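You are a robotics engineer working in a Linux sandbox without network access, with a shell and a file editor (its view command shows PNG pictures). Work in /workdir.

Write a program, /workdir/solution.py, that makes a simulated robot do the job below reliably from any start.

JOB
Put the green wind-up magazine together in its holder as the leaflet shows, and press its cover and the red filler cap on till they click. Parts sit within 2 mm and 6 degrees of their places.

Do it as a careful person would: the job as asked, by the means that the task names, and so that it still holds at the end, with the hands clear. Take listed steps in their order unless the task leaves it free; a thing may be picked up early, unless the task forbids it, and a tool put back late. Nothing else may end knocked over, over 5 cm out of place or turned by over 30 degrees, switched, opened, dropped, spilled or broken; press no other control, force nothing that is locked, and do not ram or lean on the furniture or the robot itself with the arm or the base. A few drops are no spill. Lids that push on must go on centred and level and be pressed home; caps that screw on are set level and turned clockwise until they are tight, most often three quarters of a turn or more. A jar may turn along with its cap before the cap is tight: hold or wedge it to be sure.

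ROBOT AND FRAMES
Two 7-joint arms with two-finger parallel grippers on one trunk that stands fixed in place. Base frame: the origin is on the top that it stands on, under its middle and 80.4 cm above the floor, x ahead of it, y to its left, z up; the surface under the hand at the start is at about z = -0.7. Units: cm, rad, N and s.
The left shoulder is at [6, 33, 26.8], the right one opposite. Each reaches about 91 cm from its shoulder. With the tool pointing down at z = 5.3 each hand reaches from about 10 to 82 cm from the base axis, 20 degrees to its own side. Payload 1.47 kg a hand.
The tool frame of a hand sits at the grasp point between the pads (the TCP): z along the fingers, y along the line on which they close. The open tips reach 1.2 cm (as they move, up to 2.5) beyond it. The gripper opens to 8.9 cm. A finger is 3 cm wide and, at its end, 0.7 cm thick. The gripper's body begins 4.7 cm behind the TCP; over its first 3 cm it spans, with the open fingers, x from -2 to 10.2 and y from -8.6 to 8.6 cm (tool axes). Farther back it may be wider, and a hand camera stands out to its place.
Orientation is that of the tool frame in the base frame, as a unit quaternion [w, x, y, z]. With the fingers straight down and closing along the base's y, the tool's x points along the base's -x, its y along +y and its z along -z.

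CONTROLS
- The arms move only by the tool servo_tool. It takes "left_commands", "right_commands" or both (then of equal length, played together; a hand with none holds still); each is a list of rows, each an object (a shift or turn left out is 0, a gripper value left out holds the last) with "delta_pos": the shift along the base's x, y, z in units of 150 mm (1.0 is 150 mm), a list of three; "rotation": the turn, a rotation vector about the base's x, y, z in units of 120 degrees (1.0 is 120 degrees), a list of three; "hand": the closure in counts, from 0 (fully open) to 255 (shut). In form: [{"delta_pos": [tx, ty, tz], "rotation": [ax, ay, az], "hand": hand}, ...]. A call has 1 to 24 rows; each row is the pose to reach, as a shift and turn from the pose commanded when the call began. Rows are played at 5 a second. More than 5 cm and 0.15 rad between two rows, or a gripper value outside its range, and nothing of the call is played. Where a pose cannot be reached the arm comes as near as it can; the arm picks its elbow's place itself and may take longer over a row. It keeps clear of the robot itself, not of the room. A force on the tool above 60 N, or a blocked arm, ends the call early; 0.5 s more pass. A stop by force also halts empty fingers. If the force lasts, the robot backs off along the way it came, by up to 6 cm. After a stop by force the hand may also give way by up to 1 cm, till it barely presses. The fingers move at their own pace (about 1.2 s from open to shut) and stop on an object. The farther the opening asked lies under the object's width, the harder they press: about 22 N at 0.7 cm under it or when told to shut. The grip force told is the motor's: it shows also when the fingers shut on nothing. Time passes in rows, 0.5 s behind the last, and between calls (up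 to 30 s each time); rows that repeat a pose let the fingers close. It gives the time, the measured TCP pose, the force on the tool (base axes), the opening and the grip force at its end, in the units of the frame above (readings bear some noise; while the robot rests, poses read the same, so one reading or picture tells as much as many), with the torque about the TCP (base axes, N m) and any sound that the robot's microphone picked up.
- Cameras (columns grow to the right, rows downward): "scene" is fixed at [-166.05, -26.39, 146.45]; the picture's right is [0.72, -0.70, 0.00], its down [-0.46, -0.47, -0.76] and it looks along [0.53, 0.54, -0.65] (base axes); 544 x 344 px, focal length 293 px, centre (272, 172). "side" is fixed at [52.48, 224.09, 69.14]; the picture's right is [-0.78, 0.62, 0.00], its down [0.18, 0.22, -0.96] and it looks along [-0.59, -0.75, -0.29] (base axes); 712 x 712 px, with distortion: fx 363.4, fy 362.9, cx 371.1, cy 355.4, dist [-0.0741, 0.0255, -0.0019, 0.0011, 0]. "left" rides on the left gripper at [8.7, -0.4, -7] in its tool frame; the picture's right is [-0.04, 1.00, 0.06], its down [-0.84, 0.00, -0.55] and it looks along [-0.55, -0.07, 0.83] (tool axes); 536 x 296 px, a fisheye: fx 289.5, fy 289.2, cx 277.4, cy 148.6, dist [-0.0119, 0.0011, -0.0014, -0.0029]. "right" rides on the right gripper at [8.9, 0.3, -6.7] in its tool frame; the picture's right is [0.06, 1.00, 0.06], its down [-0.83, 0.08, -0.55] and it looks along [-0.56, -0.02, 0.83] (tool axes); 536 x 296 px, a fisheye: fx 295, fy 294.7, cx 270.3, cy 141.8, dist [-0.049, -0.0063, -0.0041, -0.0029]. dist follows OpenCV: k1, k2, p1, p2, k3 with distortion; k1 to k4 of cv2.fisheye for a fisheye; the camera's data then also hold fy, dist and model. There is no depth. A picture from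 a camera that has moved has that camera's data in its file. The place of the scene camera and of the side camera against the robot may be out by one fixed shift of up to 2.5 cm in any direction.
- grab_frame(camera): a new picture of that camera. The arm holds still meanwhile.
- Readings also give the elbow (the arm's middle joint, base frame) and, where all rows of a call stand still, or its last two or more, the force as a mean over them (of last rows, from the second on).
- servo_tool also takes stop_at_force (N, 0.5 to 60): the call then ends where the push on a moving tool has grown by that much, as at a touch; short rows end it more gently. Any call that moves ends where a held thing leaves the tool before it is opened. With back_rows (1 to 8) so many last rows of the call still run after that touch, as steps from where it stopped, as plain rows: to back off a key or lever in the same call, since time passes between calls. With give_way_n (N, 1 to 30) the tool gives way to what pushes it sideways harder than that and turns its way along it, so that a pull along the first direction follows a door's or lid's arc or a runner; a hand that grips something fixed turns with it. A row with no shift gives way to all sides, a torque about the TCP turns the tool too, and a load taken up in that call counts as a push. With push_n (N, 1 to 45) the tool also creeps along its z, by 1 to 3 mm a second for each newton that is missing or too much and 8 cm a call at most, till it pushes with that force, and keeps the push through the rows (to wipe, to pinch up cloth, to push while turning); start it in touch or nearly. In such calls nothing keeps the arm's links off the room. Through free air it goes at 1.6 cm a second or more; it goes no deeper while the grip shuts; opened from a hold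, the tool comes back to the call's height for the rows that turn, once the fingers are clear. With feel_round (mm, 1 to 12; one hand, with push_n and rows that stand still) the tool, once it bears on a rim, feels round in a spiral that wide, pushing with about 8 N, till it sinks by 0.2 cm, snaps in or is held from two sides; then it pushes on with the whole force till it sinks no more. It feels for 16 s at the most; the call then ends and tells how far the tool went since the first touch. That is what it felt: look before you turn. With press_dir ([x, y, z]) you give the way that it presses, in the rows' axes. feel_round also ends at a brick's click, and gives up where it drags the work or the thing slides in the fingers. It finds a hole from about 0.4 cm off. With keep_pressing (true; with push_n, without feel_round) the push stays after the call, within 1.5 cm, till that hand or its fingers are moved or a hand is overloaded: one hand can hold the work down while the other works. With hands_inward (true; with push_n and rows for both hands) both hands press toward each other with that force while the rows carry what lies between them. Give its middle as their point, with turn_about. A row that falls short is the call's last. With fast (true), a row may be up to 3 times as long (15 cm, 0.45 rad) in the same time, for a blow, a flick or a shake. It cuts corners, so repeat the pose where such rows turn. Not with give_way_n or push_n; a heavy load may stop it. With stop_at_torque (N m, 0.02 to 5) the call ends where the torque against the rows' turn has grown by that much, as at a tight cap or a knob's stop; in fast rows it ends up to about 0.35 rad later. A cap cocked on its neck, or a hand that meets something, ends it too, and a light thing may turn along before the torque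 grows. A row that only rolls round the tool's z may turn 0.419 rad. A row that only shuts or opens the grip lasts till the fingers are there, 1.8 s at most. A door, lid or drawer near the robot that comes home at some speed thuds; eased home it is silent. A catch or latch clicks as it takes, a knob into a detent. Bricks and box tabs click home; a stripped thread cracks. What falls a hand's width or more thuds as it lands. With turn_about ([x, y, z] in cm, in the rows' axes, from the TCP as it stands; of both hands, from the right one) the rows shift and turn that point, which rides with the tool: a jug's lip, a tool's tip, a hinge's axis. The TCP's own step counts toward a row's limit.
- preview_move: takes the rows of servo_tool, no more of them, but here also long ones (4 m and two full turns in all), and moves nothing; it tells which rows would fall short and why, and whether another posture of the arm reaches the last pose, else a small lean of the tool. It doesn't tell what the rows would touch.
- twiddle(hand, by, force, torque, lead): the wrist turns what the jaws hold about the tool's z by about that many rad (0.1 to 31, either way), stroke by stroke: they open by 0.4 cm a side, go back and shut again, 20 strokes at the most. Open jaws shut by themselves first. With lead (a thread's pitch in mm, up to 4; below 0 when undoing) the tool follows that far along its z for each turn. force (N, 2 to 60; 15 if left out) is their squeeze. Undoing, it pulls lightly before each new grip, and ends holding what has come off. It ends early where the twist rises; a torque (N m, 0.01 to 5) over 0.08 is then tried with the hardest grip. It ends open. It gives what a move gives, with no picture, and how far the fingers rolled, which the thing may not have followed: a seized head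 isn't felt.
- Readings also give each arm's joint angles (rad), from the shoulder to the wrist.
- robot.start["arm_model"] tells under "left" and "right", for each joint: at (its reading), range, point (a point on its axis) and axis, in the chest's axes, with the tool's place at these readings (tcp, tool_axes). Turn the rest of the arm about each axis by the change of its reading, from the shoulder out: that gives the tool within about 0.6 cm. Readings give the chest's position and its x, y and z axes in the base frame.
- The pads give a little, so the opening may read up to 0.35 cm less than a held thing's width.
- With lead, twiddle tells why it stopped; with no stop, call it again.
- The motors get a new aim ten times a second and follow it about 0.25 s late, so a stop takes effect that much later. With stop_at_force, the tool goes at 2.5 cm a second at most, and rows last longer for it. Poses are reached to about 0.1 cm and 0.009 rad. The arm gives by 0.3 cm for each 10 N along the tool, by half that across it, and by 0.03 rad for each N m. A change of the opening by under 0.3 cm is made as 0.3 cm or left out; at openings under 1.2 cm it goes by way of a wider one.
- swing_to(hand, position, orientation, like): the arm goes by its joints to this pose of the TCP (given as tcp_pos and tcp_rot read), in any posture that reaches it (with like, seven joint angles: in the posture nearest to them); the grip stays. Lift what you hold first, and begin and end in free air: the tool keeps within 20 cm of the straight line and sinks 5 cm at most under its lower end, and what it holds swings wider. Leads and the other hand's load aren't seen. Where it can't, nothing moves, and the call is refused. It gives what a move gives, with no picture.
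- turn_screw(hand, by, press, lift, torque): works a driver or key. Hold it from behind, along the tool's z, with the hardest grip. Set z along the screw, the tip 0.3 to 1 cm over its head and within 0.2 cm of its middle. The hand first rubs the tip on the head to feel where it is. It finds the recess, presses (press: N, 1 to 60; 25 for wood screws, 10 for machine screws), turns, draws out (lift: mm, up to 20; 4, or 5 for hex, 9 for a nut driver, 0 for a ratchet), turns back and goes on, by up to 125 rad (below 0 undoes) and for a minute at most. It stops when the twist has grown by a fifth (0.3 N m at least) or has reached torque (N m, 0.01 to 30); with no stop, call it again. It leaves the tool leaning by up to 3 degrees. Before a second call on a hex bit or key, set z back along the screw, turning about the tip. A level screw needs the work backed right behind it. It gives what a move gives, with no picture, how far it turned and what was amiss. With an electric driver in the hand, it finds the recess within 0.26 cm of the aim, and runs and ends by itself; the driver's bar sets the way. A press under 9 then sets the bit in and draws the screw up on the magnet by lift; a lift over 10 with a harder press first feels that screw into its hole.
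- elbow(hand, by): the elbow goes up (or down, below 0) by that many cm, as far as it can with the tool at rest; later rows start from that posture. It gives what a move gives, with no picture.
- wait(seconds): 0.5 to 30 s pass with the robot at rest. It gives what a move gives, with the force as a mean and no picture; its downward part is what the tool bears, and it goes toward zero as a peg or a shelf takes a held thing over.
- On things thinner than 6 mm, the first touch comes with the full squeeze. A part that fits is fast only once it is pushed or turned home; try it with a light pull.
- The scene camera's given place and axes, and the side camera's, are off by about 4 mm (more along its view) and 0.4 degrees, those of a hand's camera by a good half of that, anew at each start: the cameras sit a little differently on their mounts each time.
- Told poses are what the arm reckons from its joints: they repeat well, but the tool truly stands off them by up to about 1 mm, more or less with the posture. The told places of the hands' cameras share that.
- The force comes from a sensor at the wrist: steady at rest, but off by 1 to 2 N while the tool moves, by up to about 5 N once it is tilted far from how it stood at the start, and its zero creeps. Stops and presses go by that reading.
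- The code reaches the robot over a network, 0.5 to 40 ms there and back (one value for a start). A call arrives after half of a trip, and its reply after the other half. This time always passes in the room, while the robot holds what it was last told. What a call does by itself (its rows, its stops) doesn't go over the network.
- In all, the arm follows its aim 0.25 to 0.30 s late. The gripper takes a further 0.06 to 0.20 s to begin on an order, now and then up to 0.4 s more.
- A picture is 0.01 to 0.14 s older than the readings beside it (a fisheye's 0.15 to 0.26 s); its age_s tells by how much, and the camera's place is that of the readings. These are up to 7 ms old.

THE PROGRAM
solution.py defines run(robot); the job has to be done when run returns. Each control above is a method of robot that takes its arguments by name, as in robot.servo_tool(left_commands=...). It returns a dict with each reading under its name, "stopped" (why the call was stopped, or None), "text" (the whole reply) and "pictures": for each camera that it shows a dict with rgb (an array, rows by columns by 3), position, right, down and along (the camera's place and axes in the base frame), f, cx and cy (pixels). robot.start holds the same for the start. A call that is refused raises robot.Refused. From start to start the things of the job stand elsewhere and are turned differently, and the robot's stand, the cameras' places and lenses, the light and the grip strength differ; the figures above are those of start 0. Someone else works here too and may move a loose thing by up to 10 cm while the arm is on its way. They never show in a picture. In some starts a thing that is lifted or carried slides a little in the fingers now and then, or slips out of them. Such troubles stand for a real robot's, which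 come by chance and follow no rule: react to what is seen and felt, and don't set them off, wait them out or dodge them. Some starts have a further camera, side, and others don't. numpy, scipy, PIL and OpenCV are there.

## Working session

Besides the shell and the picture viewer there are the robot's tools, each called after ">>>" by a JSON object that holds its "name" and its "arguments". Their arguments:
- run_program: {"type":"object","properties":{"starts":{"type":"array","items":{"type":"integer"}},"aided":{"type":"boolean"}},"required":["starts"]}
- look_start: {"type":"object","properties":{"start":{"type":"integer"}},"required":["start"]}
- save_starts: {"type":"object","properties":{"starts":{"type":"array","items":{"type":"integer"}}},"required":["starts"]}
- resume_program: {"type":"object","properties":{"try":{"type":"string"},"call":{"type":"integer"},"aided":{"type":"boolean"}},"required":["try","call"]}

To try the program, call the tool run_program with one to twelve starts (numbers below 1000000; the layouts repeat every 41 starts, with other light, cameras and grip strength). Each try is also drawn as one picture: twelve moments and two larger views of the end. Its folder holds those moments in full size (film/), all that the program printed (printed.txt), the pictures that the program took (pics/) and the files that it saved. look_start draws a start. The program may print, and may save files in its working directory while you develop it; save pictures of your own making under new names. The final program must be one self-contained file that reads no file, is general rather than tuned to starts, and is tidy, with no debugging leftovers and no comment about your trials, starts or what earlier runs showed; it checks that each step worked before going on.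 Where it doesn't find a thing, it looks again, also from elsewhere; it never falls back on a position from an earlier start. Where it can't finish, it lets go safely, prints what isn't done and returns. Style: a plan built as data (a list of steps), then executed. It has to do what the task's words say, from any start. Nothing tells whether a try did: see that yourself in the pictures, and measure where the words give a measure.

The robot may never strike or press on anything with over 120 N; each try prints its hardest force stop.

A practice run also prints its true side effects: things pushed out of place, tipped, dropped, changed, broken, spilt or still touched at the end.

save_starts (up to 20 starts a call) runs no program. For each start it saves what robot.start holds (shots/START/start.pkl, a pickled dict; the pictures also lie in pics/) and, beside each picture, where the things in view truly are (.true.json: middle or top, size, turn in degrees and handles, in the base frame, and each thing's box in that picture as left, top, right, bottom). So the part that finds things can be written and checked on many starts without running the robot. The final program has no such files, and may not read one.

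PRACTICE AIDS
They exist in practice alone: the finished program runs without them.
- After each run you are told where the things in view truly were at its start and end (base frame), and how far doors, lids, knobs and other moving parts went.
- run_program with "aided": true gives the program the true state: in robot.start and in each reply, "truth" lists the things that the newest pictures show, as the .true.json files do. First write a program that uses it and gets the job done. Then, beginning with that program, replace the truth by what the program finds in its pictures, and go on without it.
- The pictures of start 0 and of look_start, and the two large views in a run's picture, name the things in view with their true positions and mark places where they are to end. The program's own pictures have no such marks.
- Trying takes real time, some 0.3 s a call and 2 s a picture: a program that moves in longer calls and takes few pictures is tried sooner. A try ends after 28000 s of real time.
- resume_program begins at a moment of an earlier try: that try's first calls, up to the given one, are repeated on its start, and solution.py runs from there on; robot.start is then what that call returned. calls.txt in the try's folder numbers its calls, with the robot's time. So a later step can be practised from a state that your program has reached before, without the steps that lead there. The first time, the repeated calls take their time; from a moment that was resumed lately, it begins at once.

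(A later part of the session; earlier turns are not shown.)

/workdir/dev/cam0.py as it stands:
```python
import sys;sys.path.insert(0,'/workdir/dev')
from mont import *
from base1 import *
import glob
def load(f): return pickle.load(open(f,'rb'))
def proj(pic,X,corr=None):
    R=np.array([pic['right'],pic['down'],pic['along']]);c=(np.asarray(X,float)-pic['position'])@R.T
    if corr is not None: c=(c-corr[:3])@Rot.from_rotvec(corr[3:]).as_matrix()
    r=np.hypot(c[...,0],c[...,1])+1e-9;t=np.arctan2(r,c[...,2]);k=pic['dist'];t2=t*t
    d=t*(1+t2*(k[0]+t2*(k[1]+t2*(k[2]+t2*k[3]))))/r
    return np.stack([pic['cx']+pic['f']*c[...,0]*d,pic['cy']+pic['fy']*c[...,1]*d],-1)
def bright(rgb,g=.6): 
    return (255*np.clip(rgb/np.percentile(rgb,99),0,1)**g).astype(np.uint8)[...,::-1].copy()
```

```bash
cd /workdir && cat src/a_head.py src/c_shapes.py src/e_arm.py
```

```text
"""Assembles the green wind-up magazine in its holder.

The hand cameras survey the bench, are calibrated on the holder, and measure
every part by fitting its edges. Lengths are in cm, angles in rad, forces in N.
"""
from dataclasses import dataclass
from functools import cached_property
from itertools import chain, islice, product

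import cv2
import numpy as np
from scipy import ndimage
from scipy.spatial.transform import Rotation

UP = np.array([0.0, 0.0, 1.0])
COMPASS = np.array([[np.cos(angle), np.sin(angle)] for angle in np.radians(np.arange(0, 360, 5))])
FULL_OPENING = 8.88


class Trouble(Exception):
    """A step did not work."""


def turn(vector):
    """The matrix of a rotation vector."""
    return cv2.Rodrigues(np.asarray(vector, float))[0]


def turn_between(start, end):
    return Rotation.from_matrix(end @ start.T).as_rotvec()


def wrap(angle):
    return (angle + np.pi) % (2 * np.pi) - np.pi


def unit(vectors):
    return vectors / (np.linalg.norm(vectors, axis=-1, keepdims=True) + 1e-12)


def tool_axes(heading, pitch=0.0):
    """Fingers down, the camera's side toward `heading` and raised by `pitch`."""
    return turn([0, 0, heading]) @ turn([0, -pitch, 0]) @ np.diag([1.0, -1.0, -1.0])


def tip_reach(opening):
    """How far the finger tips stand beyond the TCP; they swing on 5.5 cm links."""
    return np.sqrt(5.5 ** 2 - (opening / 2 - 0.89) ** 2) - 3.0


@dataclass
class Pose:
    position: np.ndarray
    axes: np.ndarray

    def shifted(self, shift):
        return Pose(self.position + shift, self.axes)

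    def at_height(self, z):
        return Pose(np.r_[self.position[:2], z], self.axes)

    def turned(self, angle):
        """Turned about the vertical through its origin."""
        return Pose(self.position, turn(angle * UP) @ self.axes)

    def world(self, points):
        return points @ self.axes.T + self.position

    def local(self, points):
        return (points - self.position) @ self.axes

    def carry(self, inner):
        """The pose that `inner`, given in this frame, has outside it."""
        return Pose(self.world(inner.position), self.axes @ inner.axes)

    def inverse(self):
        return Pose(self.local(np.zeros(3)), self.axes.T)

    def apart(self, other):
        """The distance to another pose, with a radian counted as 10 cm."""
        return np.linalg.norm(self.position - other.position) + 7 * np.linalg.norm(self.axes - other.axes)
# ---------------------------------------------------------------- the kit

ROUND = 24


@dataclass(eq=False)
class Shape:
    """Solids at the kit's nominal size; the first is the one that is gripped."""
    name: str
    solids: list
    tint: tuple = None     # weights of the log colours that set it off from its ground
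    spacing: float = 0.15  # of the points on its edges
    colour: tuple = None   # ranges of log red/green, green/blue and brightness, less those of the bench
    turns: int = ROUND     # in how many evenly spaced turns about the vertical it is the same

    @property
    def top(self):
        return self.solids[0].high[2]

    @property
    def tilts(self):
        """The turns about its x axis in which it can lie."""
        body = self.solids[0]
        if self.turns == ROUND:
            disc = self.solids[1]
            return 0, np.pi / 2 + np.arctan2(disc.radius - body.radius, self.top - disc.high[2]), np.pi
        return (0,) if body.high[1] > self.top else np.pi / 2 * np.arange(4 // self.turns)


def gear(hub, disc):
    return [Cylinder(hub, (0.57, 1.875)), Cylinder(disc, (0, 0.57)), *[Cylinder(0.295, (z, z)) for z in (0, 1.875)]]


CORNERS = list(product((-1, 1), (-1, 1)))
PINS = [(-7.119, 0), (-3.483, 0), (-0.761, -1.144), (1.341, 0)]
FILLER_HOLE = (5.19, -0.19)
PLATE = 0.89  # the holder's thickness
FLOOR, BED, RIM, LIP, PIN_TOP = 0.25, 0.33, 1.06, 1.28, 2.08  # heights in the shell; the parts stand at BED

HOLDER = Shape("holder", [
    Box((-10.68, 10.68), (-4.513, 4.513), (-PLATE, 0)),
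    *[Box((3.5 * i, 6.45 * i), (2.97 * j, 4.015 * j), (0, 0.55)) for i, j in CORNERS],
    *[Box((8.54 * i, 9.58 * i), (1.58 * j, 2.76 * j), (0, 0.3)) for i, j in CORNERS],
    *[Cylinder(0.336, (0, 0.175), (9.808 * i, 3.733 * j)) for i, j in CORNERS]], (1, -0.3, -0.7), 0.35)
SHELL = Shape("shell", [
    Box((-8.47, 8.47), (-2.89, 2.89), (0, FLOOR)),
    *[Box((-8.47, 8.47), (2.65 * j, 2.89 * j), (0, RIM)) for j in (-1, 1)],
    *[Box((-8.47, -8.23), (1.35 * j, 2.89 * j), (0, RIM)) for j in (-1, 1)],
    Box((8.23, 8.47), (-2.89, 1.06), (0, RIM)), Box((8.0, 8.14), (-2.4, 0.6), (0, LIP)),
    Box((-6.8, 2.2), (2.46, 2.6), (0, LIP)), Box((-6.8, 7.6), (-2.6, -2.46), (0, LIP)),
    Box((3.42, 7.6), (0.9, 1.1), (0, 0.88)), Box((3.42, 7.6), (2.4, 2.6), (0, 0.88)),
    Box((3.9, 7.1), (0.3, 0.5), (0, 0.88)), Box((3.9, 7.1), (-2.22, -2.03), (0, 0.88)),
    Box((3.33, 3.53), (-1.65, -0.05), (0, 0.88)), Box((7.43, 7.65), (-1.65, -0.05), (0, 0.88)),
    *[Cylinder(0.2, (PIN_TOP, PIN_TOP), pin) for pin in PINS]], (-1.6, 1.6, 0), 0.3)
GREY = (-0.15, 0.15), (-0.25, 0.3)
DRUM = Shape("spring drum", gear(1.648, 1.92), colour=(*GREY, (-0.8, 0.8)))
WHEEL = Shape("winding wheel", gear(0.85, 1.72), colour=(*GREY, (-2.0, -0.5)))
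IDLER = Shape("idler gear", gear(0.71, 1.02), (-0.7, 0, 0.7), colour=((-1.3, -0.05), (-1.6, -0.22), (-1.6, 0.4)))
FEED = Shape("feed gear", gear(1.0, 1.33), colour=(*GREY, (-0.6, 0.8)))
TUBE = Shape("orange feed tube", [Box((-2.93, 2.26), (-0.6, 0.6), (0.15, 1.875)),
                                  Box((2.2, 2.92), (-0.555, 0.555), (0.15, 1.36))],
             (0.7, 0, -0.7), colour=((0.2, 1.1), (0.35, 2.5), (-0.9, 0.5)), turns=1)
BALLAST = Shape("ballast weight", [Box((-1.9, 1.9), (-1.085, 1.085), (0.15, 1.875))],
                colour=(*GREY, (-1.1, 0.8)), turns=2)
COVER = Shape("green magazine cover", [Box((-8.47, 8.47), (-2.88, 2.88), (0, 1.6)), Cylinder(0.824, (1.6, 1.6), FILLER_HOLE)],
              (-0.3, 1.5, -1.2), 0.25, colour=((-0.4, 0.0), (0.15, 1.0), (-1.0, 0.1)), turns=1)
CAP = Shape("red filler cap", [Cylinder(0.905, (0.6, 1.6)), Cylinder(1.134, (0.36, 0.6)), Cylinder(0.78, (0, 0.36))],
            (0.7, -0.7, 0), colour=((0.45, 2.5), (-1.2, 0.9), (-1.8, 0.2)))
FINGER_TIPS = Shape("finger tips", [Cylinder(1.0, (0, 1))])

X, Y, Z, YAW, SCALE, STRETCH, ROLL, NOD = range(8)


class Thing:
    """A shape at a place. SCALE is the size of its ground plan and STRETCH that of its height."""

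    def __init__(self, shape, position, yaw=0.0, size=(1.0, 1.0), merit=0.0):
        self.shape, self.state = shape, np.r_[position, yaw, size, 0.0, 0.0]
        self.merit = merit  # how clearly it was sighted

    @property
    def position(self):
        return self.state[:3].copy()

    @property
    def size(self):
        return self.state[[SCALE, STRETCH]]

    @property
    def pose(self):
        return Pose(self.position, turn(self.state[YAW] * UP) @ turn([self.state[ROLL], self.state[NOD], 0]))

    @property
    def middle(self):
        return self.world(self.shape.top / 2 * UP)

    @property
    def tilt(self):
        return float(abs(wrap(np.hypot(*self.state[ROLL:]))))

    @property
    def toppled(self):
        return self.tilt > 0.6

    def moved_to(self, pose):
        _, _, z, w = Rotation.from_matrix(pose.axes).as_quat()
        moved = Thing(self.shape, pose.position, wrap(2 * np.arctan2(z, w)), self.size)
        moved.state[ROLL:] = turn_between(np.eye(3), moved.pose.axes.T @ pose.axes)[:2]
        return moved

    def underside(self):
        return self.world(self.edges(self.position - 500 * UP)[:, 0])[:, 2].min(initial=self.state[Z])

    def world(self, points):
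        return self.pose.world(points * self.size[[0, 0, 1]])

    def local(self, points):
        return self.pose.local(points) / self.size[[0, 0, 1]]

    def edges(self, eye, spacing=None):
        eye = self.local(eye)
        return np.concatenate([solid.edges(eye, spacing or self.shape.spacing) for solid in self.shape.solids])

    def hides(self, points, eye, grow=-0.015):
        points, eye = self.local(points), self.local(eye)
        return np.any([solid.hides(points, eye, grow) for solid in self.shape.solids], axis=0)

    def covers(self, point, grow=0.2):
        """Whether the point lies within its ground plan."""
        return self.hides(point[None] - 10 * UP, point + 10 * UP, grow)[0]

    def spheres(self):
        """Its upper edges, as spheres of no radius."""
        points = self.world(self.edges(self.position + 500 * UP, 0.7)[:, 0])
        return np.c_[points, np.zeros(len(points))]

    def free(self, doubt, *indices):
        """Unknowns for `fit`."""
        return [(self.state, index, doubt) for index in indices]
# ---------------------------------------------------------------- arms

WRIST_LENGTH = 24.7


def beads(start, end, radius, count):
    """Spheres (x, y, z, radius) in a row."""
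    return np.c_[np.linspace(start, end, count), np.full(count, radius)]


def gap_between(first, second):
    apart = np.linalg.norm(first[:, None, :3] - second[None, :, :3], axis=2)
    return (apart - first[:, None, 3] - second[None, :, 3]).min()


POLE = np.vstack([beads([-2, 0, 12], [-15, 0, 70], 2.4, 20), beads([-12, -4, 79], [-12, 4, 79], 6.5, 3)])
# The robot's mast with its foot and bracket: all that it may hide from a camera, and what the arms keep away from.
MAST = np.vstack([beads([0, 0, 1], [0, 0, 6], 5.0, 3), beads([-8, 0, 10], [4.0, 0, 10], 3.4, 6), POLE])
MAST_CORE = np.vstack([beads([0, 0, 1], [0, 0, 6], 3.2, 3), beads([-8, 0, 10], [3.0, 0, 10], 0.8, 8), POLE])


def hand_spheres(pose, opening):
    """The gripper above its finger tips, with its camera and the box opposite."""
    rows = [beads([8.9, 0, -7.6], [9.6, 0, -8.6], 2.3, 2), beads([8, 0, -10], [4, 0, -13], 1.6, 3)]
    for side in (-1, 1):
        finger, end = side * opening / 2, tip_reach(opening)
        rows += [beads([0, side * 1.8, -8.5], [0, side * 1.0, -14], 3.8, 3),
                 beads([-4.6, side, -9.5], [-4.6, side, -13], 2.2, 2),
                 beads([0, finger + side * 0.4, end - 4], [0, finger + side * 2.6, end - 7.5], 1.8, 3)]
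    spheres = np.vstack(rows)
    spheres[:, :3] = pose.world(spheres[:, :3])
    return spheres


class Arm:
    """One arm: its kinematics and its plain moves. `readings` is shared with the other arm."""

    def __init__(self, robot, side, readings):
        self.robot, self.side, self.readings = robot, side, readings
        self.model = {key: np.array(value, float) for key, value in robot.start["arm_model"][side].items()}
        self.chest = np.array(readings["chest position"], float)
        self.shoulder = self.model["point"][0] + self.chest
        self.aim, self.parking = self.pose, self.joints
        picture = robot.start["pictures"][side]
        self.lens = self.pose.local(np.array(picture["position"]))
        self.sight = np.array(picture["along"]) @ self.pose.axes
        self.mount_error = np.zeros(6)
        self.clicks, self.barred = 0, []

    @property
    def pose(self):
        axes = Rotation.from_quat(np.roll(self.readings[self.side + "_tcp_rot"], -1)).as_matrix()
        return Pose(np.array(self.readings[self.side + "_tcp_pos"], float), axes)

    @property
    def joints(self):
        return np.array(self.readings[self.side + "_joint angles"], float)

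    @property
    def opening(self):
        return self.readings[self.side + "_opening"]

    def chain(self, joints):
        """The joints' points and axes, and the tool's pose."""
        spin, shift, points, axes = np.eye(3), self.chest, [], []
        for point, axis, angle in zip(self.model["point"], self.model["axis"], joints - self.model["at"]):
            points.append(spin @ point + shift)
            axes.append(spin @ axis)
            spin = spin @ turn(axis * angle)
            shift = points[-1] - spin @ point
        tool = Pose(spin @ self.model["tcp"] + shift, spin @ self.model["tool_axes"].T)
        return np.array(points), np.array(axes), tool

    def polar(self, pose):
        """The wrist's radius and bearing about the shoulder; the tool's height, twist and pitch."""
        wrist = pose.world(-WRIST_LENGTH * UP) - self.shoulder
        bearing = np.arctan2(wrist[1], wrist[0])
        heading = np.arctan2(pose.axes[0, 1], -pose.axes[1, 1])
        return np.array([np.hypot(*wrist[:2]), bearing, pose.position[2], wrap(heading - bearing),
                         np.arctan2(pose.axes[2, 0], -pose.axes[2, 2])])

    def from_polar(self, radius, bearing, height, twist, pitch):
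        axes = tool_axes(bearing + twist, pitch)
        wrist = self.shoulder + radius * np.array([np.cos(bearing), np.sin(bearing), 0])
        return Pose(wrist + WRIST_LENGTH * axes[:, 2], axes).at_height(height)

    def posture(self, pose):
        """The joint angles that reach the pose with the elbow up, or None."""
        if not 19 < np.linalg.norm(pose.world(-WRIST_LENGTH * UP) - self.shoulder) < 71.5:
            return None
        if any(pose.apart(barred) < 2 for barred in self.barred):
            return None
        _, bearing, _, twist, _ = self.polar(pose)
        first, last = np.sign(self.model["axis"][[0, 6], 2])
        joints = np.array([first * bearing, -0.1, 0, 2.1, 0, 1.14, last * twist])
        ease = np.array([1, 1, 0.1, 1, 1, 1, 1])
        for _ in range(30):
            points, axes, tool = self.chain(joints)
            miss = np.r_[(pose.position - tool.position) / 30, turn_between(tool.axes, pose.axes)]
            if np.abs(miss).max() < 2e-3:
                low, high = self.model["range"].T
                return joints if np.all((joints > low + 0.06) & (joints < high - 0.06)) else None
            slope = np.c_[np.cross(axes, tool.position - points) / 30, axes].T
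            step = ease * (slope.T @ np.linalg.solve(slope * ease @ slope.T + 1e-3 * np.eye(6), miss))
            joints = joints + step / max(1, np.abs(step).max() / 0.4)
        return None

    def pedestal(self):
        foot = np.r_[self.shoulder[:2], 0]
        return np.vstack([beads(foot - UP, foot, 6.3, 1), beads(foot + 3 * UP, foot + 15 * UP, 5.0, 5),
                          beads(foot + 19 * UP, foot, 6.0, 1), beads(self.shoulder, foot, 10.0, 1)])

    def links(self, joints):
        """Spheres round the upper arm, and round the forearm and wrist."""
        points, axes, tool = self.chain(joints)
        bend = points[4] + axes[4] * ((points[3] - points[4]) @ axes[4])
        upper = np.vstack([beads(points[1], points[2], 7.0, 6)[1:], beads(points[3], bend, 7.5, 2)])
        lower = np.vstack([beads(bend, points[4], 5.5, 7), beads(points[4] - 3 * axes[5], points[4] + 3 * axes[5], 5.5, 2),
                           beads(tool.world(-WRIST_LENGTH * UP), tool.world(-17 * UP), 4.6, 3)])
        return upper, lower

    def body(self, joints):
        return np.vstack([*self.links(joints), hand_spheres(self.chain(joints)[2], FULL_OPENING)])

    def silhouette(self, joints):
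        """Spheres that cover all of it but the hand in a picture."""
        return np.vstack([self.pedestal(), np.vstack(self.links(joints)) + (0, 0, 0, 1.5)])

    def looking_at(self, target, distance, heading, slant):
        """The pose in which the camera aims at the target, `slant` off the vertical."""
        axes = tool_axes(heading, np.arctan2(-self.sight[0], self.sight[2]) - slant)
        return Pose(target - axes @ (self.lens + distance * self.sight), axes)

    def _note(self, reply, aim):
        """Takes in a reply; True if the move went all the way."""
        self.readings.update(reply)
        self.clicks += any(sound in str(reply.get("heard")) for sound in ("snap", "click"))
        fell_short = "out of reach" in reply["text"]
        if fell_short and aim:
            self.barred.append(aim)
        whole = not (reply["stopped"] or fell_short)
        self.aim = aim if whole and aim else self.pose
        return whole

    def _rows(self, pose, stride, rests, opening=None):
        shift, spin = pose.position - self.aim.position, turn_between(self.aim.axes, pose.axes)
        count = int(max(np.linalg.norm(shift) / stride, np.linalg.norm(spin) / 0.13)) + 1
        count = min(count, 24 - rests)
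        grip = {} if opening is None else {"hand": float(np.clip(255 * (1 - opening / FULL_OPENING), 0, 255))}
        shares = [step / count for step in range(1, count + 1)] + [1.0] * rests
        return {self.side + "_commands": [{"delta_pos": (shift * share / 15).tolist(),
                                           "rotation": (spin * share / np.radians(120)).tolist(), **grip}
                                          for share in shares]}

    def can_slide(self, pose):
        return "fall short" not in self.robot.preview_move(**self._rows(pose, 4.0, 0))["text"]

    def slide(self, pose, stride=3.0, rests=1, opening=None, **options):
        """Moves in a straight line."""
        reply = self.robot.servo_tool(**self._rows(pose, stride, rests, opening), **options)
        return self._note(reply, None if "push_n" in options else pose)

    def lower(self, goal, beyond, slack=0.3):
        """Goes down through the goal till it touches, twice if it stops short; gives the height left over the goal."""
        opening = self.opening
        for _ in range(2):
            self.slide(goal.shifted(-beyond * UP), 0.15, stop_at_force=3.5)
            if self.pose.position[2] < goal.position[2] + slack or self.opening < opening - 0.3:
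                break
        return self.pose.position[2] - goal.position[2]

    def rise(self, height, stride=2.0):
        """Goes straight up, if the TCP is under that height."""
        if self.aim.position[2] < height - 0.1:
            self.slide(self.aim.at_height(height), stride)

    def straighten(self):
        """Turns the hand about the TCP till the fingers point down."""
        along = self.aim.axes[:, 2]
        spin = np.arccos(np.clip(-along[2], -1, 1)) * unit(np.cross(UP, along))
        self.slide(Pose(self.aim.position, turn(spin) @ self.aim.axes), stop_at_force=10)

    def set_opening(self, opening):
        if abs(opening - self.opening) > 0.1:
            self.slide(self.aim, opening=opening, rests=2)

    def swing(self, pose, joints, halvings=3):
        """Moves by the joints; short stretches on which that is refused are made in a straight line."""
        orientation = np.roll(Rotation.from_matrix(pose.axes).as_quat(), 1)
        try:
            return self._note(self.robot.swing_to(hand=self.side, position=pose.position.tolist(),
                                                  orientation=orientation.tolist(), like=joints.tolist()), pose)
        except self.robot.Refused:
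            if pose.apart(self.aim) < 14:
                arrived = self.can_slide(pose) and self.slide(pose, stop_at_force=10)
            else:
                middle = (self.joints + joints) / 2
                halfway = self.chain(middle)[2]
                arrived = (halvings > 0 and halfway.position[2] > min(pose.position[2], self.aim.position[2]) - 1
                           and all(self.swing(*stop, halvings - 1) for stop in ((halfway, middle), (pose, joints))))
        if not arrived:
            self.barred.append(pose)
        return arrived

    def rest(self):
        self._note(self.robot.wait(seconds=0.5), self.aim)

    def look(self):
        self.rest()
        picture = self.robot.grab_frame(camera=self.side)["pictures"][self.side]
        return View(picture, self.pose, self.opening, self.mount_error)
```

```bash
cd /workdir && cat dev/t45.py; cat dev/dr; cat dev/d.py; cat dev/h_log.py; cat dev/h_drop.py; ls runs 2>/dev/null | tail -3; ls | head -30
```

```text
from d import *
import re
f=open('/workdir/runs/022_start187/refused.p','rb');A=arms_of('022_start187');R=[]
try:
    while 1: R.append(pickle.load(f))
except EOFError: pass
for k,r in R[-3:]:
    a=A[k['hand']=='left'];p=Pose(np.array(k['position']),q2R(k['orientation']));print(p.position,'z',p.axes[:,2],'y',p.axes[:,1],np.array(r[a.side+'_joint angles']),np.array(k['like']))
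print(a.model['range'].T)
C=load('cases.p');D=load('t42a.p');c=C[38];j=job_at(c[0],c[2][-1]);p=j.loose[TUBE];p.state=max(D[38][0],key=lambda r:r['share'])['state'];print(p.state,j.level)
for w,g,l in righting_grips(p): print('%.1f %.2f'%(w,p.pose.carry(g).axes[2,0]),[round(j.room_to_grip(a,p,p.pose,g),1) for a in j.arms],'%.1f'%width_across(p,g.axes),end=' | ')
print()
a=j.arms[1];o=j.arms[0];S=j.space
for w,g,l in righting_grips(p):
    t=p.pose.carry(g);q=a.posture(t);print('x',t.axes[:,0],'polar',a.polar(t),q,end=' ')
    if q is None: print();continue
    up,lo=a.links(q);hd=hand_spheres(t,7.6);wh=np.vstack([up,lo,hd]);print(np.array([(S.fence-wh[:,:2]@COMPASS.T-wh[:,3:]).min(),gap_between(wh,o.body(o.parking)),gap_between(hd,a.pedestal()),gap_between(lo[4:],a.pedestal())]))
Q=np.array([(lambda d:d['read'][d['hand']+'_joint angles'])(load(f)) for f in glob.glob('/workdir/runs/0[12][08]_*/*.pkl')])
print(np.percentile(Q,[0,.5,2,10,50,90,98,99.5,100],axis=0).T[2:6])
#!/bin/bash
# drop digest
grep -E "^(=====|DROP|best_lie|best_move|PRINT|GAVE|RESULT)" /workdir/runs/$1/log.txt | sed -n "/===== ${2:-seat the spring}/,/===== ${3:-zzz}/p" | sed -E 's/ \([0-9.]+s\)//; s/PRINT Trying to [^:]*:/!/; s/best_move .* (left|right) seat=(.)[a-z]* room/mv \1 \2/; s/find_part .*\[/fp [/; s/best_lie/bl/; s/===== (seat|lay|set) the/\n==/; s/true //; s/ pitch / p/; s/(spring drum|winding wheel|idler gear|feed gear|orange feed tube|ballast weight|green magazine cover|red filler cap) (is|was|did|does)/\2/' | tr '\n' '|' | sed 's/|==/\n==/g' | cut -c1-${4:-900}; echo
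import sys,os;sys.path.insert(0,'/workdir/dev')
from cam0 import load,bright,mont,glob,q2R,pickle,time
import sol
from sol import *
def view(f,me=None):
    d=load(f);h=d['hand'];r=d['read']
    v=View(d['pic'],Pose(np.array(r[h+'_tcp_pos'],float),q2R(r[h+'_tcp_rot'])),r[h+'_opening'],np.zeros(6) if me is None else me[h]);v.T=d['T'];v.hand=h;v.f=f;v.read=r;return v
def views(run,tag,me=None): return [view(f,me) for f in sorted(glob.glob(f'{run}/*_{tag}.pkl'))]
def draw(v,things,sc=2,around=()):
    im=cv2.resize(bright(v.picture['rgb']),None,fx=sc,fy=sc,interpolation=cv2.INTER_CUBIC)
    for t in things:
        for u in v.project(t.world(v.visible_edges(t,[*things,*around])[:,0])): cv2.circle(im,tuple(int(round(x*16)) for x in (u+.5)*sc-.5),12,(255,0,255),-1,cv2.LINE_AA,4)
    return im
def crop(im,u,w,h):
    im=cv2.copyMakeBorder(im,h,h,w,w,0);x,y=np.clip(np.array(u,int),0,np.array(im.shape[1::-1])-[2*w,2*h])+[w,h];return im[y-h//2:y+h//2,x-w//2:x+w//2]
SH=dict((s.name,s) for s in(DRUM,WHEEL,IDLER,FEED,TUBE,BALLAST,COVER,CAP))
def true_size(T): return (T['green magazine cover']['size'][0]/16.94,(T['green magazine cover']['size'][2]+T['green magazine shell']['size'][2]+T['winding wheel']['size'][2]+T['red filler cap']['size'][2])/(1.585+2.04+1.875+1.56))
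def true_thing(T,shape):
    t=T[shape.name if shape.name in T else 'green magazine shell'];return Thing(shape,t['centre'][:2]+[t['foot_top_z'][0]],np.radians(t['yaw']),true_size(T))
np.set_printoptions(precision=2,suppress=True,linewidth=200)
class _R: pass
def arms_of(run):
    r=_R();r.start=load('/workdir/shots/%d/start.pkl'%(int(run.split('start')[-1])%41));return [Arm(r,h,dict(r.start)) for h in('right','left')]
def over(v,arms): return Overview(v,np.vstack([MAST]+[a.silhouette(np.array(v.read[a.side+'_joint angles'])) for a in arms]))
def prep(run):
    me={h:np.zeros(6) for h in('left','right')}
    V=views(run,'first',me)+views(run,'over',me)
    if len(V)<5: return None
    A=arms_of(run);O=[over(v,A) for v in V]
    for o in O:
        h=o.spot_holder(-.5)
        if h and support([o.view],h,[in_holder(h)])>.3: break
    calibrate(V,h,h.free(1,X,Y,Z)+h.free(.05,YAW,SCALE));return O,h,V[-1].T
def lv(f):
    """view from a full run, with the program's beliefs"""
    d=load(f);v=view(f,d['me']);S=dict(SH,holder=HOLDER,shell=SHELL);v.things={}
    for n,st in d['things'].items(): t=Thing(S[n],st[:3]);t.state=st.copy();v.things[n]=t
    if 'shell' in v.things: v.things['shell'].state=v.things['holder'].state
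    v.held=None
    if d['grip']: n,p,a=d['grip'];v.held=v.things[n]=v.things[n].moved_to(v.tool.carry(Pose(p,a).inverse()))
    return v
def pic(run,n): return lv(glob.glob(f'/workdir/runs/{run}/{n:03d}_*.pkl')[0])
def job_at(run,n):
    P=[pic(run,k) for k in range(1,n+1)];v=P[-1];r=_R();r.start=load('/workdir/shots/%d/start.pkl'%(int(run.split('start')[-1])%41));j=Job(r)
    j.arms[0].readings.update(v.read);me=load(v.f)['me']
    for a in j.arms:
        a.aim=a.pose;a.mount_error[:]=me[a.side];a.parking=np.array(([p for p in P if p.hand!=a.side] or [p for p in(pic(run,k) for k in range(n,min(n+15,len(glob.glob(f'/workdir/runs/{run}/*.pkl'))))) if p.hand!=a.side] or P)[-1].read[a.side+'_joint angles'])
        if a.side==v.hand: j.working=a
    j.holder,j.shell=v.things['holder'],v.things['shell'];j.loose={t.shape:t for k,t in v.things.items() if k in SH}
    zone=WORK_ZONE*np.sign(j.holder.pose.axes[0,1]);j.space.allow(np.c_[j.holder.pose.world(zone),np.zeros(len(zone))])
    for p in P: p.mount_error=me[p.hand]
    j.O=[over(p,j.arms) for p in P if p.eye[2]>24 and 'cal' not in p.f];j.overviews=j.O[:];j.relief=Relief(j.holder,j.space.feet);j.surveys=1;[setattr(t,"merit",1.) for t in j.loose.values()];j.carve();return j
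def relief_im(j,T):
    im=cv2.resize(cv2.applyColorMap((j.space.heights*8).astype(np.uint8),cv2.COLORMAP_TURBO)[::-1,::-1],None,fx=4,fy=4,interpolation=0)
    P=lambda x,y:(int((119.5-y)*4),int((99.5-x)*4))
    for n,t in T.items():
        if 'centre' not in t: continue
        Q=turn(np.radians(t['yaw'])*UP)[:2,:2];cv2.polylines(im,[np.array([P(*(t['centre'][:2]+Q@(np.array(k)*t['size'][:2])/2)) for k in((1,1),(1,-1),(-1,-1),(-1,1))])],True,(255,255,255))
    return crop(im,P(*j.holder.state[:2]),536,340)
def scatter(x,y,c,s,lab=''):
    im=np.full((330,420,3),255,np.uint8);x,y=np.array(x),np.array(y);P=lambda a,b:(int(30+380*(a-x.min())/np.ptp(x)),int(305-295*(b-y.min())/np.ptp(y)))
    for v,ax in((x,0),(y,1)):
        st=[k for k in(.05,.1,.2,.5,1,2,5,10,20) if np.ptp(v)/k<13][0]
        for t in np.arange(np.ceil(v.min()/st)*st,v.max(),st):
            a,b=(P(t,y.min()),P(t,y.max())) if ax==0 else (P(x.min(),t),P(x.max(),t));cv2.line(im,a,b,(220,)*3);cv2.putText(im,'%g'%round(t,2),(a[0]-8,a[1]+14) if ax==0 else (2,a[1]),0,.33,(0,0,0))
    K=dict(g=(0,170,0),c=(255,200,0),k=(0,0,0),r=(0,0,255),m=(255,0,255))
    for a,b,k,r in zip(x,y,c,np.broadcast_to(s,len(x))): cv2.circle(im,P(a,b),int(r),K[k],-1,cv2.LINE_AA)
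    cv2.putText(im,lab,(120,328),0,.38,(0,0,0));return im
import pickle,time,traceback,sys
np.set_printoptions(precision=3,suppress=True,linewidth=200)
TRUTH={};TAG=['first'];COUNT=[0];LOG=open('log.txt','w');J=[None];SPY=[None]
_print=print
def log(*a): _print(*a,file=LOG,flush=True)
def note_truth(o):
    for x in o.get('truth') or []: TRUTH[x['name']]=x
class Spy:
    def __init__(s,r): s.r=r;s.start=r.start;s.Refused=r.Refused;note_truth(r.start);s.n=0;s.last=r.start;SPY[0]=s
    def __getattr__(s,name):
        def call(**k):
            try: o=getattr(s.r,name)(**k)
            except s.r.Refused as e: log('REFUSED',name,e);pickle.dump((k,{a:v for a,v in s.last.items() if a.startswith(('left_','right_'))}),open('refused.p','ab'));raise
            s.n+=1;note_truth(o)
            if 'left_tcp_pos' in o: s.last=o
            ex={a:v for a,v in o.items() if a not in('text','pictures','truth','t','stops so far') and v is not None and not a.startswith(('left_','right_','chest','head')) and 'joints allow' not in a}
            h=k.get('hand') or k.get('camera') or('left' if 'left_commands' in k else 'right')
            if name=='grab_frame':
                COUNT[0]+=1;L=s.last;log(f'  #{s.n} pic {COUNT[0]:03d}_{TAG[0]}');j=J[0]
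                pickle.dump(dict(pic=o['pictures'][h],hand=h,T=dict(TRUTH),read={a:v for a,v in L.items() if a.startswith(('left_','right_','chest'))},me={a.side:a.mount_error.copy() for a in j.arms},
                  things={t.shape.name:t.state.copy() for t in j.things if t},grip=j.carrying and (j.carrying.part.shape.name,j.carrying.grip.position,j.carrying.grip.axes)),open(f'{COUNT[0]:03d}_{TAG[0]}.pkl','wb'))
                m=j.carrying
                if m and m.part.shape.name in TRUTH: log(' inhand',terr(m.part.moved_to(m.arm.pose.carry(m.grip.inverse())),m.arm.pose.axes))
            elif name=='preview_move': log(f'  #{s.n} preview',ex)
            elif name!='wait' or ex: log(f'  #{s.n} t{o["t"]} {name[:5]} {h[0]}',o[h+'_tcp_pos'],'F',o[h+'_contact_force'],'w',o[h+'_opening'],o[h+'_grip_force'],{a:v for a,v in k.items() if a not in('hand','position','orientation','like','seconds') and 'commands' not in a} or '',ex or '')
            return o
        return call
def terr(p,axes=np.eye(3)):
    t=TRUTH.get('green magazine shell' if p.shape is HOLDER else p.shape.name)
    if not t: return ''
    e=(np.r_[t['centre'][:2],t['foot_top_z'][0]]-p.position if p.tilt<.1 and t['tilt']<6 else t['centre']-p.middle)@axes
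    return 'true-%.2f,%.2f,%.2f'.replace('-',' ')%tuple(e)+(' yaw %.0f'%np.degrees(wrap((np.radians(t['yaw'])-p.state[YAW])*(p.shape.turns%23))/(p.shape.turns%23)) if p.shape.turns<ROUND or p.shape is HOLDER else '')+(' TILT %s'%t['tilt'] if t['tilt'] else '')
def wrapm(c,n,after,before=None):
    f=getattr(c,n) if c else globals()[n]
    def g(*a,**k):
        t=time.process_time();b=before and before(*a);r=f(*a,**k);m=after(r,b,*a)
        if m is not None: log(n,m,'(%.1fs)'%(time.process_time()-t))
        return r
    setattr(c,n,g) if c else globals().__setitem__(n,g)
wrapm(Space,'route',lambda r,b,s,arm,goal,load:'%s %s room %.1f n%d'%(arm.side,goal.position.round(),r[0],len(r[1])) if r[0]<2 else None)
wrapm(None,'find_part',lambda r,b,O,like,*a:f"{like.shape.name} [{r[0]:.2f}] {terr(r[1]) if r[1] else 'NONE'}")
wrapm(None,'support',lambda r,b,V,t,a:'%s %s %.2f %s'%(sys._getframe(2).f_code.co_name,t.shape.name,r,terr(t)) if sys._getframe(2).f_code.co_name not in('find_part','<lambda>','<genexpr>') else None)
_pl=possible_lies
def possible_lies(O,l,*a):
    t=time.process_time();R=list(_pl(O,l,*a));p=max(R,key=lambda p:p.merit-.01*np.linalg.norm(p.middle-l.middle),default=l)
    log('best_lie %dv %.2f d%.0f tilt %.0f z %.1f %s (%.0fs)'%(len(O),p.merit,np.linalg.norm(p.middle-l.middle),np.degrees(p.tilt),p.underside()-J[0].level,terr(p),time.process_time()-t));return R
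wrapm(Job,'allow_for_slide',lambda r,b,s,m,v:'%.2f'%(m.grip.position[2]-b) if m.grip.position[2]!=b else None,lambda s,m,v:m.grip.position[2])
wrapm(None,'measure',lambda r,b,V,p,*a:'seat off %s yaw %.3f'%((J[0].shell.local(p.position)-SEATS[p.shape].at),wrap(p.state[3]-J[0].holder.state[3])) if sys._getframe(2).f_code.co_name=='check_seated' else None)
wrapm(None,'calibrate',lambda r,b,V,h,*a:f'{len(V)} views {r:.2f} {h.state[:6]} {terr(h)} me {V[-1].mount_error}')
wrapm(Job,'best_move',lambda m,b,s,p:'%s %s seat=%s room %.1f pitch %.2f %s'%(p.shape.name,m.arm.side,m.into_seat,s.room_to_grip(m.arm,m.part,m.part.pose,m.grip),m.part.pose.carry(m.grip).axes[2,0],'RIGHTING'*int(p.toppled)))
wrapm(Job,'measure_grip',lambda r,b,s,m:f'{m.grip.inverse().position-b} w {m.arm.opening-m.width:.2f}',lambda s,m:m.grip.inverse().position)
wrapm(Job,'sight_holder',lambda r,b,s,*a:f'{(s.holder.state-b)[:4]}',lambda s,*a:s.holder.state.copy())
wrapm(Arm,'lower',lambda r,b,s,g,*t:'%s %.2f xy %s'%(sys._getframe(2).f_code.co_name,r,(s.pose.position-g.position)[:2]))
_carry_out=carry_out
def carry_out(job,step,robot):
    J[0]=job;w=step.what.split();TAG[0]={'find':'first','survey':'over','calibrate':'cal'}.get(w[0]) or (step.arguments[0].name.replace(' gear','').split()[-1] if step.arguments else w[0])
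    log('=====',step.what,'#%d'%SPY[0].n);r=_carry_out(job,step,robot)
    if step.arguments and step.arguments[0] in job.fitted: log('RESULT',terr(job.fitted[step.arguments[0]],job.holder.pose.axes))
    return r
_run=run
def run(robot):
    try: _run(Spy(robot))
    except Exception as e: log(traceback.format_exc());_print('CRASH',repr(e)[:100]);return
    log('END calls',SPY[0].n,'t',SPY[0].last['t'],'cpu %.0f'%time.process_time(),'MB',__import__('resource').getrusage(0).ru_maxrss//1024)
def print(*a,**k):
    log('PRINT',*a)
    if str(a[0]).startswith(('The m','Not done')): _print(str(a[0])[:60])
RNG=[None];DROPPED=set();HELP=True;P_DROP=1.0
_line_up=Job.line_up
def line_up(s,move):
    sh,arm=move.part.shape,move.arm
    if RNG[0] is None: RNG[0]=np.random.default_rng(int(abs(s.holder.state[:3].sum())*1e4))
    R=RNG[0]
    if sh in DROPPED or R.random()>P_DROP: DROPPED.add(sh);return _line_up(s,move)
    DROPPED.add(sh);tool=s.holder.pose.carry(move.goal).at_height(s.carry_level).carry(move.grip)
    for k in range(60):
        if k%20==0: bench=R.random()<.6 and sh is not COVER
        if bench:
            P=[t.position for t in s.free_places(move.part,[0])];p=P[R.integers(len(P))]
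            spin=turn(tool.axes[:,1 if sh.turns==ROUND or sh is BALLAST else 0]*R.choice([-1,1])*R.uniform(1.0,1.35))
            pose=Pose(np.r_[p[:2],s.level+7.5],spin@tool.axes)
            if sh.turns==ROUND: pose=pose.turned(R.uniform(-1.5,1.5))
        else: pose=Pose(np.r_[s.holder.world(R.uniform(-1,1,3)*(10,5.2,0))[:2],tool.position[2]],tool.axes)
        if s.space.room_at(arm,[pose],arm.opening,NO_LOAD)>1.5 and hand_height(pose)>s.level+3.5 and (lambda q:q[5]*np.cos(q[4]))(arm.posture(pose))>.3: break
    else: return _line_up(s,move)
    s.carry(move,pose);log('DROP',sh.name,'bench' if bench else 'holder');arm.set_opening(move.width+1.2);arm.rest();arm.rise(arm.aim.position[2]+2);arm.set_opening(0);s.check_hold()
Job.line_up=line_up
_co=carry_out
def carry_out(job,step,robot):
    step.tries=min(step.tries,8)
    if step.what.startswith('press') and step.arguments[0] not in job.fitted: return True
    ok=_co(job,step,robot)
    if not ok: log('GAVE UP',step.what)
    return ok
023_start223
023_start230
tmp
__pycache__
dev
pics
runs
shots
solution.py
src
start0
```

```bash
cd /workdir && cat src/f_space.py | head -60; grep -n "def in_holder" -A6 src/*.py; grep -n "^def \|^class " src/d_fit.py src/g_find.py
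```

```text
# ---------------------------------------------------------------- free space

GRID_CORNER, GRID_SHAPE = np.array([-40, -100, 0]), (140, 220, 46)
TALLEST = 30
AMPLE = 2.5


def tip_spheres(pose, opening):
    half, end = opening / 2 + 0.4, tip_reach(opening) - 0.4
    spheres = np.vstack([beads([-1.1, side * half, end - up], [1.1, side * half, end - up], 0.45 + 0.1 * up, 4)
                         for side in (-1, 1) for up in (0, 0.8, 2)])
    spheres[:, :3] = pose.world(spheres[:, :3])
    return spheres


class Space:
    """Where the arms may go: inside a convex fence, above what stands on the bench and clear of the robot."""

    def __init__(self, arms):
        self.arms, self.fence = arms, np.zeros(len(COMPASS))
        self.posts = np.vstack([MAST, *map(Arm.pedestal, arms)])
        self.feet = np.array([np.zeros(2), *[arm.shoulder[:2] for arm in arms]])
        for arm in arms:
            self.allow(np.vstack([arm.body(arm.joints), MAST, [*arm.shoulder, 13]]))
        self.set_relief(np.full(GRID_SHAPE[:2], TALLEST), 0.0)

    def other(self, arm):
        return self.arms[arm is self.arms[0]]

    def allow(self, spheres):
        self.fence = np.maximum(self.fence, (spheres[:, :2] @ COMPASS.T + spheres[:, 3:]).max(0))

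    def set_relief(self, heights, bench):
        self.heights, self.corner = heights, GRID_CORNER + bench * UP
        solid = np.arange(GRID_SHAPE[2]) <= heights[..., None]
        self.distance = ndimage.distance_transform_edt(~solid) - (ndimage.distance_transform_edt(solid) - 1).clip(0)

    def height_at(self, point):
        return ndimage.map_coordinates(self.heights, (point - self.corner)[:2, None], order=0, mode="nearest")[0]

    def above_relief(self, spheres):
        """The gap to the relief. As that overstates things, gaps under 1 cm only shrink toward 0."""
        cells = (spheres[:, :3] - self.corner).T
        gap = (ndimage.map_coordinates(self.distance, cells, order=1, mode="nearest") - spheres[:, 3]).min()
        return gap if gap > 1 else 2 / (3 - gap)

    def room(self, arm, postures, opening, load=None):
        """About the least gap that the arm leaves in these postures while the other arm is parked.

        With `load` (points in the tool's frame), these and the finger tips must clear the relief too.
        """
        other, pedestal, least = self.other(arm), arm.pedestal(), np.inf
        fixed = np.vstack([MAST_CORE, other.pedestal(), other.body(other.parking)])
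        for joints in postures:
            tool = arm.chain(joints)[2]
            upper, lower = arm.links(joints)
            hand, tips = hand_spheres(tool, opening), tip_spheres(tool, opening)
            outer, whole = np.vstack([lower[4:], hand]), np.vstack([upper, lower, hand])
            if load is not None:
                tips = np.vstack([tips, np.c_[tool.world(load), np.zeros(len(load))]])
src/g_find.py:34:def in_holder(holder):
src/g_find.py-35-    shell = Thing(SHELL, holder.position)
src/g_find.py-36-    shell.state = holder.state
src/g_find.py-37-    return shell
src/g_find.py-38-
src/g_find.py-39-
src/g_find.py-40-class Overview:
src/d_fit.py:3:def sample(image, pixels, interpolation=cv2.INTER_LINEAR):
src/d_fit.py:10:def edge_field(image, valid=...):
src/d_fit.py:18:def across_field(along):
src/d_fit.py:24:class View:
src/d_fit.py:110:def fit(views, things, unknowns, reaches, around=(), tinted=False):
src/d_fit.py:146:def support(views, thing, around):
src/d_fit.py:157:def measure(views, part, around, reaches=(12, 8, 5, 3, 2, 1.5)):
src/d_fit.py:166:def refine(views, part, around):
src/g_find.py:7:def ground_grid(centre, half, cell, height):
src/g_find.py:13:def frame_kernel(yaw, cell, outer, inner=(0, 0)):
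src/g_find.py:20:def outline_score(field, outline, yaw, scale):
src/g_find.py:30:def off_colour(colours, shape):
src/g_find.py:34:def in_holder(holder):
src/g_find.py:40:class Overview:
src/g_find.py:116:def find_part(overviews, like, others, doubt):
src/g_find.py:143:def likely_middles(overviews, shape, middles, around):
src/g_find.py:156:def lies_among(views, like, middles, tilt, level):
src/g_find.py:178:def fitted_lies(overviews, like, middles, tilts, around, level=None):
src/g_find.py:192:def possible_lies(overviews, like, holder, around):
src/g_find.py:205:def right_way_round(views, part, around):
src/g_find.py:217:def calibrate(views, holder, unknowns, around=()):
src/g_find.py:226:class Relief:
```

```bash
cd /workdir && dev/dr 023_start223 "seat the orange" "" 1500; dev/dr 023_start203 "seat the orange" "" 1300; for r in 223 203; do grep -nE "pic .*tube|best_move orange" runs/023_start$r/log.txt | grep -B1 best_move | grep pic | awk '{print $NF}' | tr '\n' ' '; echo; done; for x in "217 idler" "230 winding" "204 idler"; do set -- $x; grep -nE "pic |best_move $2" runs/023_start$1/log.txt | grep -B1 best_move | grep pic | awk '{print $NF}' | tr '\n' ' '; echo; done; sed -n 60,75p src/f_space.py
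```

```text
== orange feed tube #603|mv left F 2.7 p-0.48 |mv left T 3.0 p0.00 |DROP orange feed tube bench|! the is not in the fingers.|bl 2v 0.63 d3 tilt 90 z 0.0 0.01,-0.21,0.06 yaw -0 TILT 90|mv right F 2.5 p0.72 RIGHTING|! something lies where the was to go.|bl 5v 0.36 d1 tilt 90 z -0.0 -0.31,-0.72,0.01 yaw 180 TILT 90|mv right F -0.4 p0.81 RIGHTING|bl 5v 0.60 d1 tilt 180 z -0.0 0.03,-0.05,0.06 yaw -0 TILT 180|mv left F 1.5 p-0.61 RIGHTING|bl 5v 0.65 d0 tilt 90 z -0.0 0.05,-0.24,0.10 yaw 0 TILT 90|mv left F 2.5 p0.72 RIGHTING|bl 5v 0.56 d0 tilt 90 z 0.0 -0.00,-0.16,0.06 yaw 1 TILT 90|mv left F 2.5 p0.72 RIGHTING|bl 5v 0.48 d0 tilt 90 z -0.0 0.07,-0.08,0.09 yaw 0 TILT 90|mv left F 2.5 p0.72 RIGHTING|! the orange feed tube could not be brought within reach of its seat.|bl 5v 0.54 d0 tilt 90 z 0.0 0.02,-0.13,0.06 yaw -0 TILT 90|mv right F 2.5 p0.72 RIGHTING|bl 5v 0.44 d0 tilt 90 z -0.0 0.05,-0.08,0.05 yaw 0 TILT 90|mv right F 0.3 p0.72 RIGHTING|bl 5v 0.46 d0 tilt 90 z -0.0 0.02,-0.03,0.02 yaw -0 TILT 90|mv right F 2.5 p0.72 RIGHTING|bl 5v 0.43 d6 tilt 77 z 0.5 -6.42,0.49,-0.70 yaw 100 TILT 90|bl 8v 0.39 d0 tilt 90 z -0.0 -0.01,0.08,0.03 yaw 1 TILT 90|mv right F 0.3 p0.72 RIGHTING|bl 5v 0.38 d0 tilt 90 z -0.0 -0.01,-0.02,0.03 yaw -1 TILT 90|mv right F 2.5 p0.72 RIGHTING|! the orange feed tube could not be brought within reach of its seat.|bl 5v 0.41 d0 tilt 90 z -0.0 -0.08,0.01,0.02 yaw -180 TILT 90|mv right F 0.3 p0.72 RIGHTING|bl 5v 0.46 d9 tilt 68 z 3.7 -7.02,4.54,-3.91 yaw -153 TILT


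== orange feed tube #505|mv right T 3.1 p0.00 |DROP orange feed tube bench|! the is not in the fingers.|bl 2v 0.61 d13 tilt 18 z 1.3 -6.99,11.23,-2.19 yaw -35 TILT 90|bl 5v 0.47 d2 tilt 90 z 0.0 -0.05,-0.08,-0.02 yaw 1 TILT 90|mv right F -0.4 p0.72 RIGHTING|bl 5v 0.58 d0 tilt 90 z -0.0 0.07,0.03,0.03 yaw -0 TILT 90|mv right F 1.1 p-0.34 RIGHTING|bl 5v 0.53 d3 tilt 90 z -0.0 0.04,0.10,0.02 yaw -0 TILT 90|mv right F 0.9 p-0.01 RIGHTING|bl 5v 0.59 d0 tilt 90 z -0.0 0.13,0.04,0.05 yaw -0 TILT 90|mv right F 2.0 p-0.01 RIGHTING|bl 5v 0.55 d0 tilt 90 z 0.0 0.08,0.03,0.01 yaw 1 TILT 90|mv right F 2.1 p-0.01 RIGHTING|! the orange feed tube could not be brought within reach of its seat.|bl 5v 0.46 d0 tilt 90 z 0.0 0.03,0.04,-0.03 yaw -1 TILT 90|mv right F 1.8 p-0.01 RIGHTING|bl 5v 0.47 d0 tilt 90 z 0.1 0.02,0.02,-0.05 yaw -0 TILT 90|mv right F 2.0 p-0.01 RIGHTING|bl 5v 0.44 d0 tilt 90 z 0.1 0.06,0.02,-0.06 yaw -0 TILT 90|mv right F 2.0 p-0.01 RIGHTING|bl 5v 0.46 d0 tilt 90 z 0.1 -0.01,-0.01,-0.05 yaw -0 TILT 90|mv right F 1.8 p-0.01 RIGHTING|bl 5v 0.46 d1 tilt 90 z 0.0 0.06,0.01,-0.03 yaw -0 TILT 90|mv right F 1.8 p-0.01 RIGHTING|! the orange feed tube could not be brought within reach of its seat.|bl 5v 0.65 d1 tilt 90 z -0.0 0.12,0.06,0.02 yaw -0 TILT 90|mv right F 1.9 p-0.01 RIGHTING|bl

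110_tube 114_tube 119_tube 126_tube 133_tube 140_tube 147_tube 154_tube 161_tube 168_tube 175_tube 185_tube 192_tube 199_tube 209_tube 216_tube 223_tube 228_tube 235_tube 242_tube 249_tube 256_tube 263_tube 268_tube 275_tube 282_tube 289_tube 296_tube 
086_tube 094_tube 101_tube 108_tube 115_tube 122_tube 129_tube 136_tube 143_tube 150_tube 157_tube 164_tube 171_tube 178_tube 185_tube 192_tube 199_tube 206_tube 213_tube 220_tube 227_tube 234_tube 241_tube 248_tube 255_tube 262_tube 269_tube 276_tube 283_tube 290_tube 297_tube 304_tube 311_tube 318_tube 325_tube 332_tube 
059_idler 062_idler 070_idler 077_idler 084_idler 091_idler 
053_wheel 061_wheel 068_wheel 075_wheel 082_wheel 089_wheel 096_wheel 103_wheel 
043_idler 051_idler 058_idler 065_idler 072_idler 079_idler 086_idler 093_idler 
                tips = np.vstack([tips, np.c_[tool.world(load), np.zeros(len(load))]])
                outer = np.vstack([outer, tips])
            inside = (self.fence - whole[:, :2] @ COMPASS.T - whole[:, 3:]).min()
            # Less the margins that the robot keeps from itself, and more once it has turned moves down.
            spare = min(gap_between(whole, fixed) - 2 - 0.2 * len(arm.barred[:4]), gap_between(hand, pedestal) - 2,
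                        gap_between(lower[4:], pedestal) + 0.5, gap_between(tips, self.posts) - 0.6)
            least = min(least, AMPLE + 2 * inside, self.above_relief(outer), 0.7 + min(spare, 2 * spare))
        return least

    def sight_gap(self, arm, pose, target):
        """By how much the camera's line of sight to the target passes the robot's posts."""
        return gap_between(beads(pose.world(arm.lens), target + UP, 0, 16), self.posts)

    def room_at(self, arm, poses, opening, load=None):
        postures = []
        for pose in poses:
```

```bash
cd /workdir && awk '/pic 140_tube/{f=1} f{print} /pic 143_tube/{exit}' runs/023_start223/log.txt | cut -c1-170; cd dev; python show.py 023_start223 141 142 145 146 >/dev/null 2>&1; cat show.py
```

```text
  #814 pic 140_tube
best_lie 5v 0.65 d0 tilt 90 z -0.0 true 0.05,-0.24,0.10 yaw 0 TILT 90 (16s)
best_move orange feed tube left seat=False room 2.5 pitch 0.72 RIGHTING (0.2s)
  #815 t1389.7 servo l [11.36, 10.95, 16.12] F [0.1, -0.9, -0.3] w 7.08 0.0  
  #816 t1391.0 swing l [15.37, 9.6, 13.49] F [0.2, -0.7, -0.6] w 7.08 0.1  
  #817 t1392.4 swing l [18.92, 11.82, 10.73] F [-0.1, -0.9, -0.6] w 7.08 0.0  
  #818 t1393.7 swing l [20.73, 17.56, 8.06] F [-0.1, -0.8, -0.5] w 7.08 0.1  
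  #820 pic 141_tube
support sight_part orange feed tube 0.68 true 0.09,-0.19,0.12 yaw 1 TILT 90 (0.0s)
  #821 t1398.2 servo l [17.48, 14.65, 3.87] F [-0.2, -0.3, -0.8] w 7.08 0.0 {'stop_at_force': 6} 
  #823 pic 142_tube
support sight_part orange feed tube 0.80 true 0.08,-0.19,0.11 yaw 0 TILT 90 (0.0s)
  #824 t1400.5 servo l [16.96, 14.19, 3.18] F [-0.2, -0.7, -0.9] w 7.08 0.1 {'stop_at_force': 6} 
  #825 t1404.1 servo l [15.87, 13.22, 1.73] F [-0.3, -0.1, -0.7] w 7.08 0.0 {'stop_at_force': 3.5} 
lower pick -0.05 xy [0.002 0.014] (0.0s)
  #826 t1405.6 servo l [15.85, 13.2, 1.81] F [-0.3, -0.6, -1.0] w 5.72 27.0  
  #827 t1407.4 servo l [15.8, 13.25, 5.82] F [-0.1, -0.5, -0.9] w 5.72 27.7  
  #828 t1408.5 swing l [14.83, 13.66, 5.81] F [-0.4, -0.2, -1.0] w 5.72 27.0  
  #829 t1409.6 swing l [15.97, 13.57, 5.78] F [-0.8, 0.0, -1.2] w 5.72 27.3  
  #830 t1414.6 servo l [15.98, 13.54, 1.82] F [-0.8, -0.6, -0.6] w 5.72 27.4 {'stop_at_force': 3.5} {'stopped': "stopped in row 22 (left hand): the force on the tool chan
lower put_down 0.00 xy [0.011 0.008] (0.0s)
  #831 t1416.2 servo l [15.98, 13.55, 1.81] F [-0.8, -0.6, -1.0] w 7.2 0.2  
  #832 t1417.8 servo l [15.96, 13.54, 5.76] F [-0.5, -0.4, -1.3] w 7.2 0.1  
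  #833 t1419.2 swing l [20.07, 14.75, 18.4] F [-0.3, -0.3, -1.0] w 7.2 0.1  
  #834 t1420.7 servo l [20.07, 14.75, 18.39] F [-0.1, -0.4, -0.9] w 8.88 0.1  
  #836 pic 143_tube
"""show.py run n n n ... (negative: without overlay)"""
from d import *
ims=[];L=[]
for a in sys.argv[1:]:
    if 'start' in a: run=a;continue
    v=pic(run,abs(int(a)));ims.append(draw(v,list(v.things.values()) if int(a)>0 else [],1));L.append(v.f[14:-4])
mont(ims,2 if len(ims)<5 else 3,'/workdir/dev/c.png',L)
```

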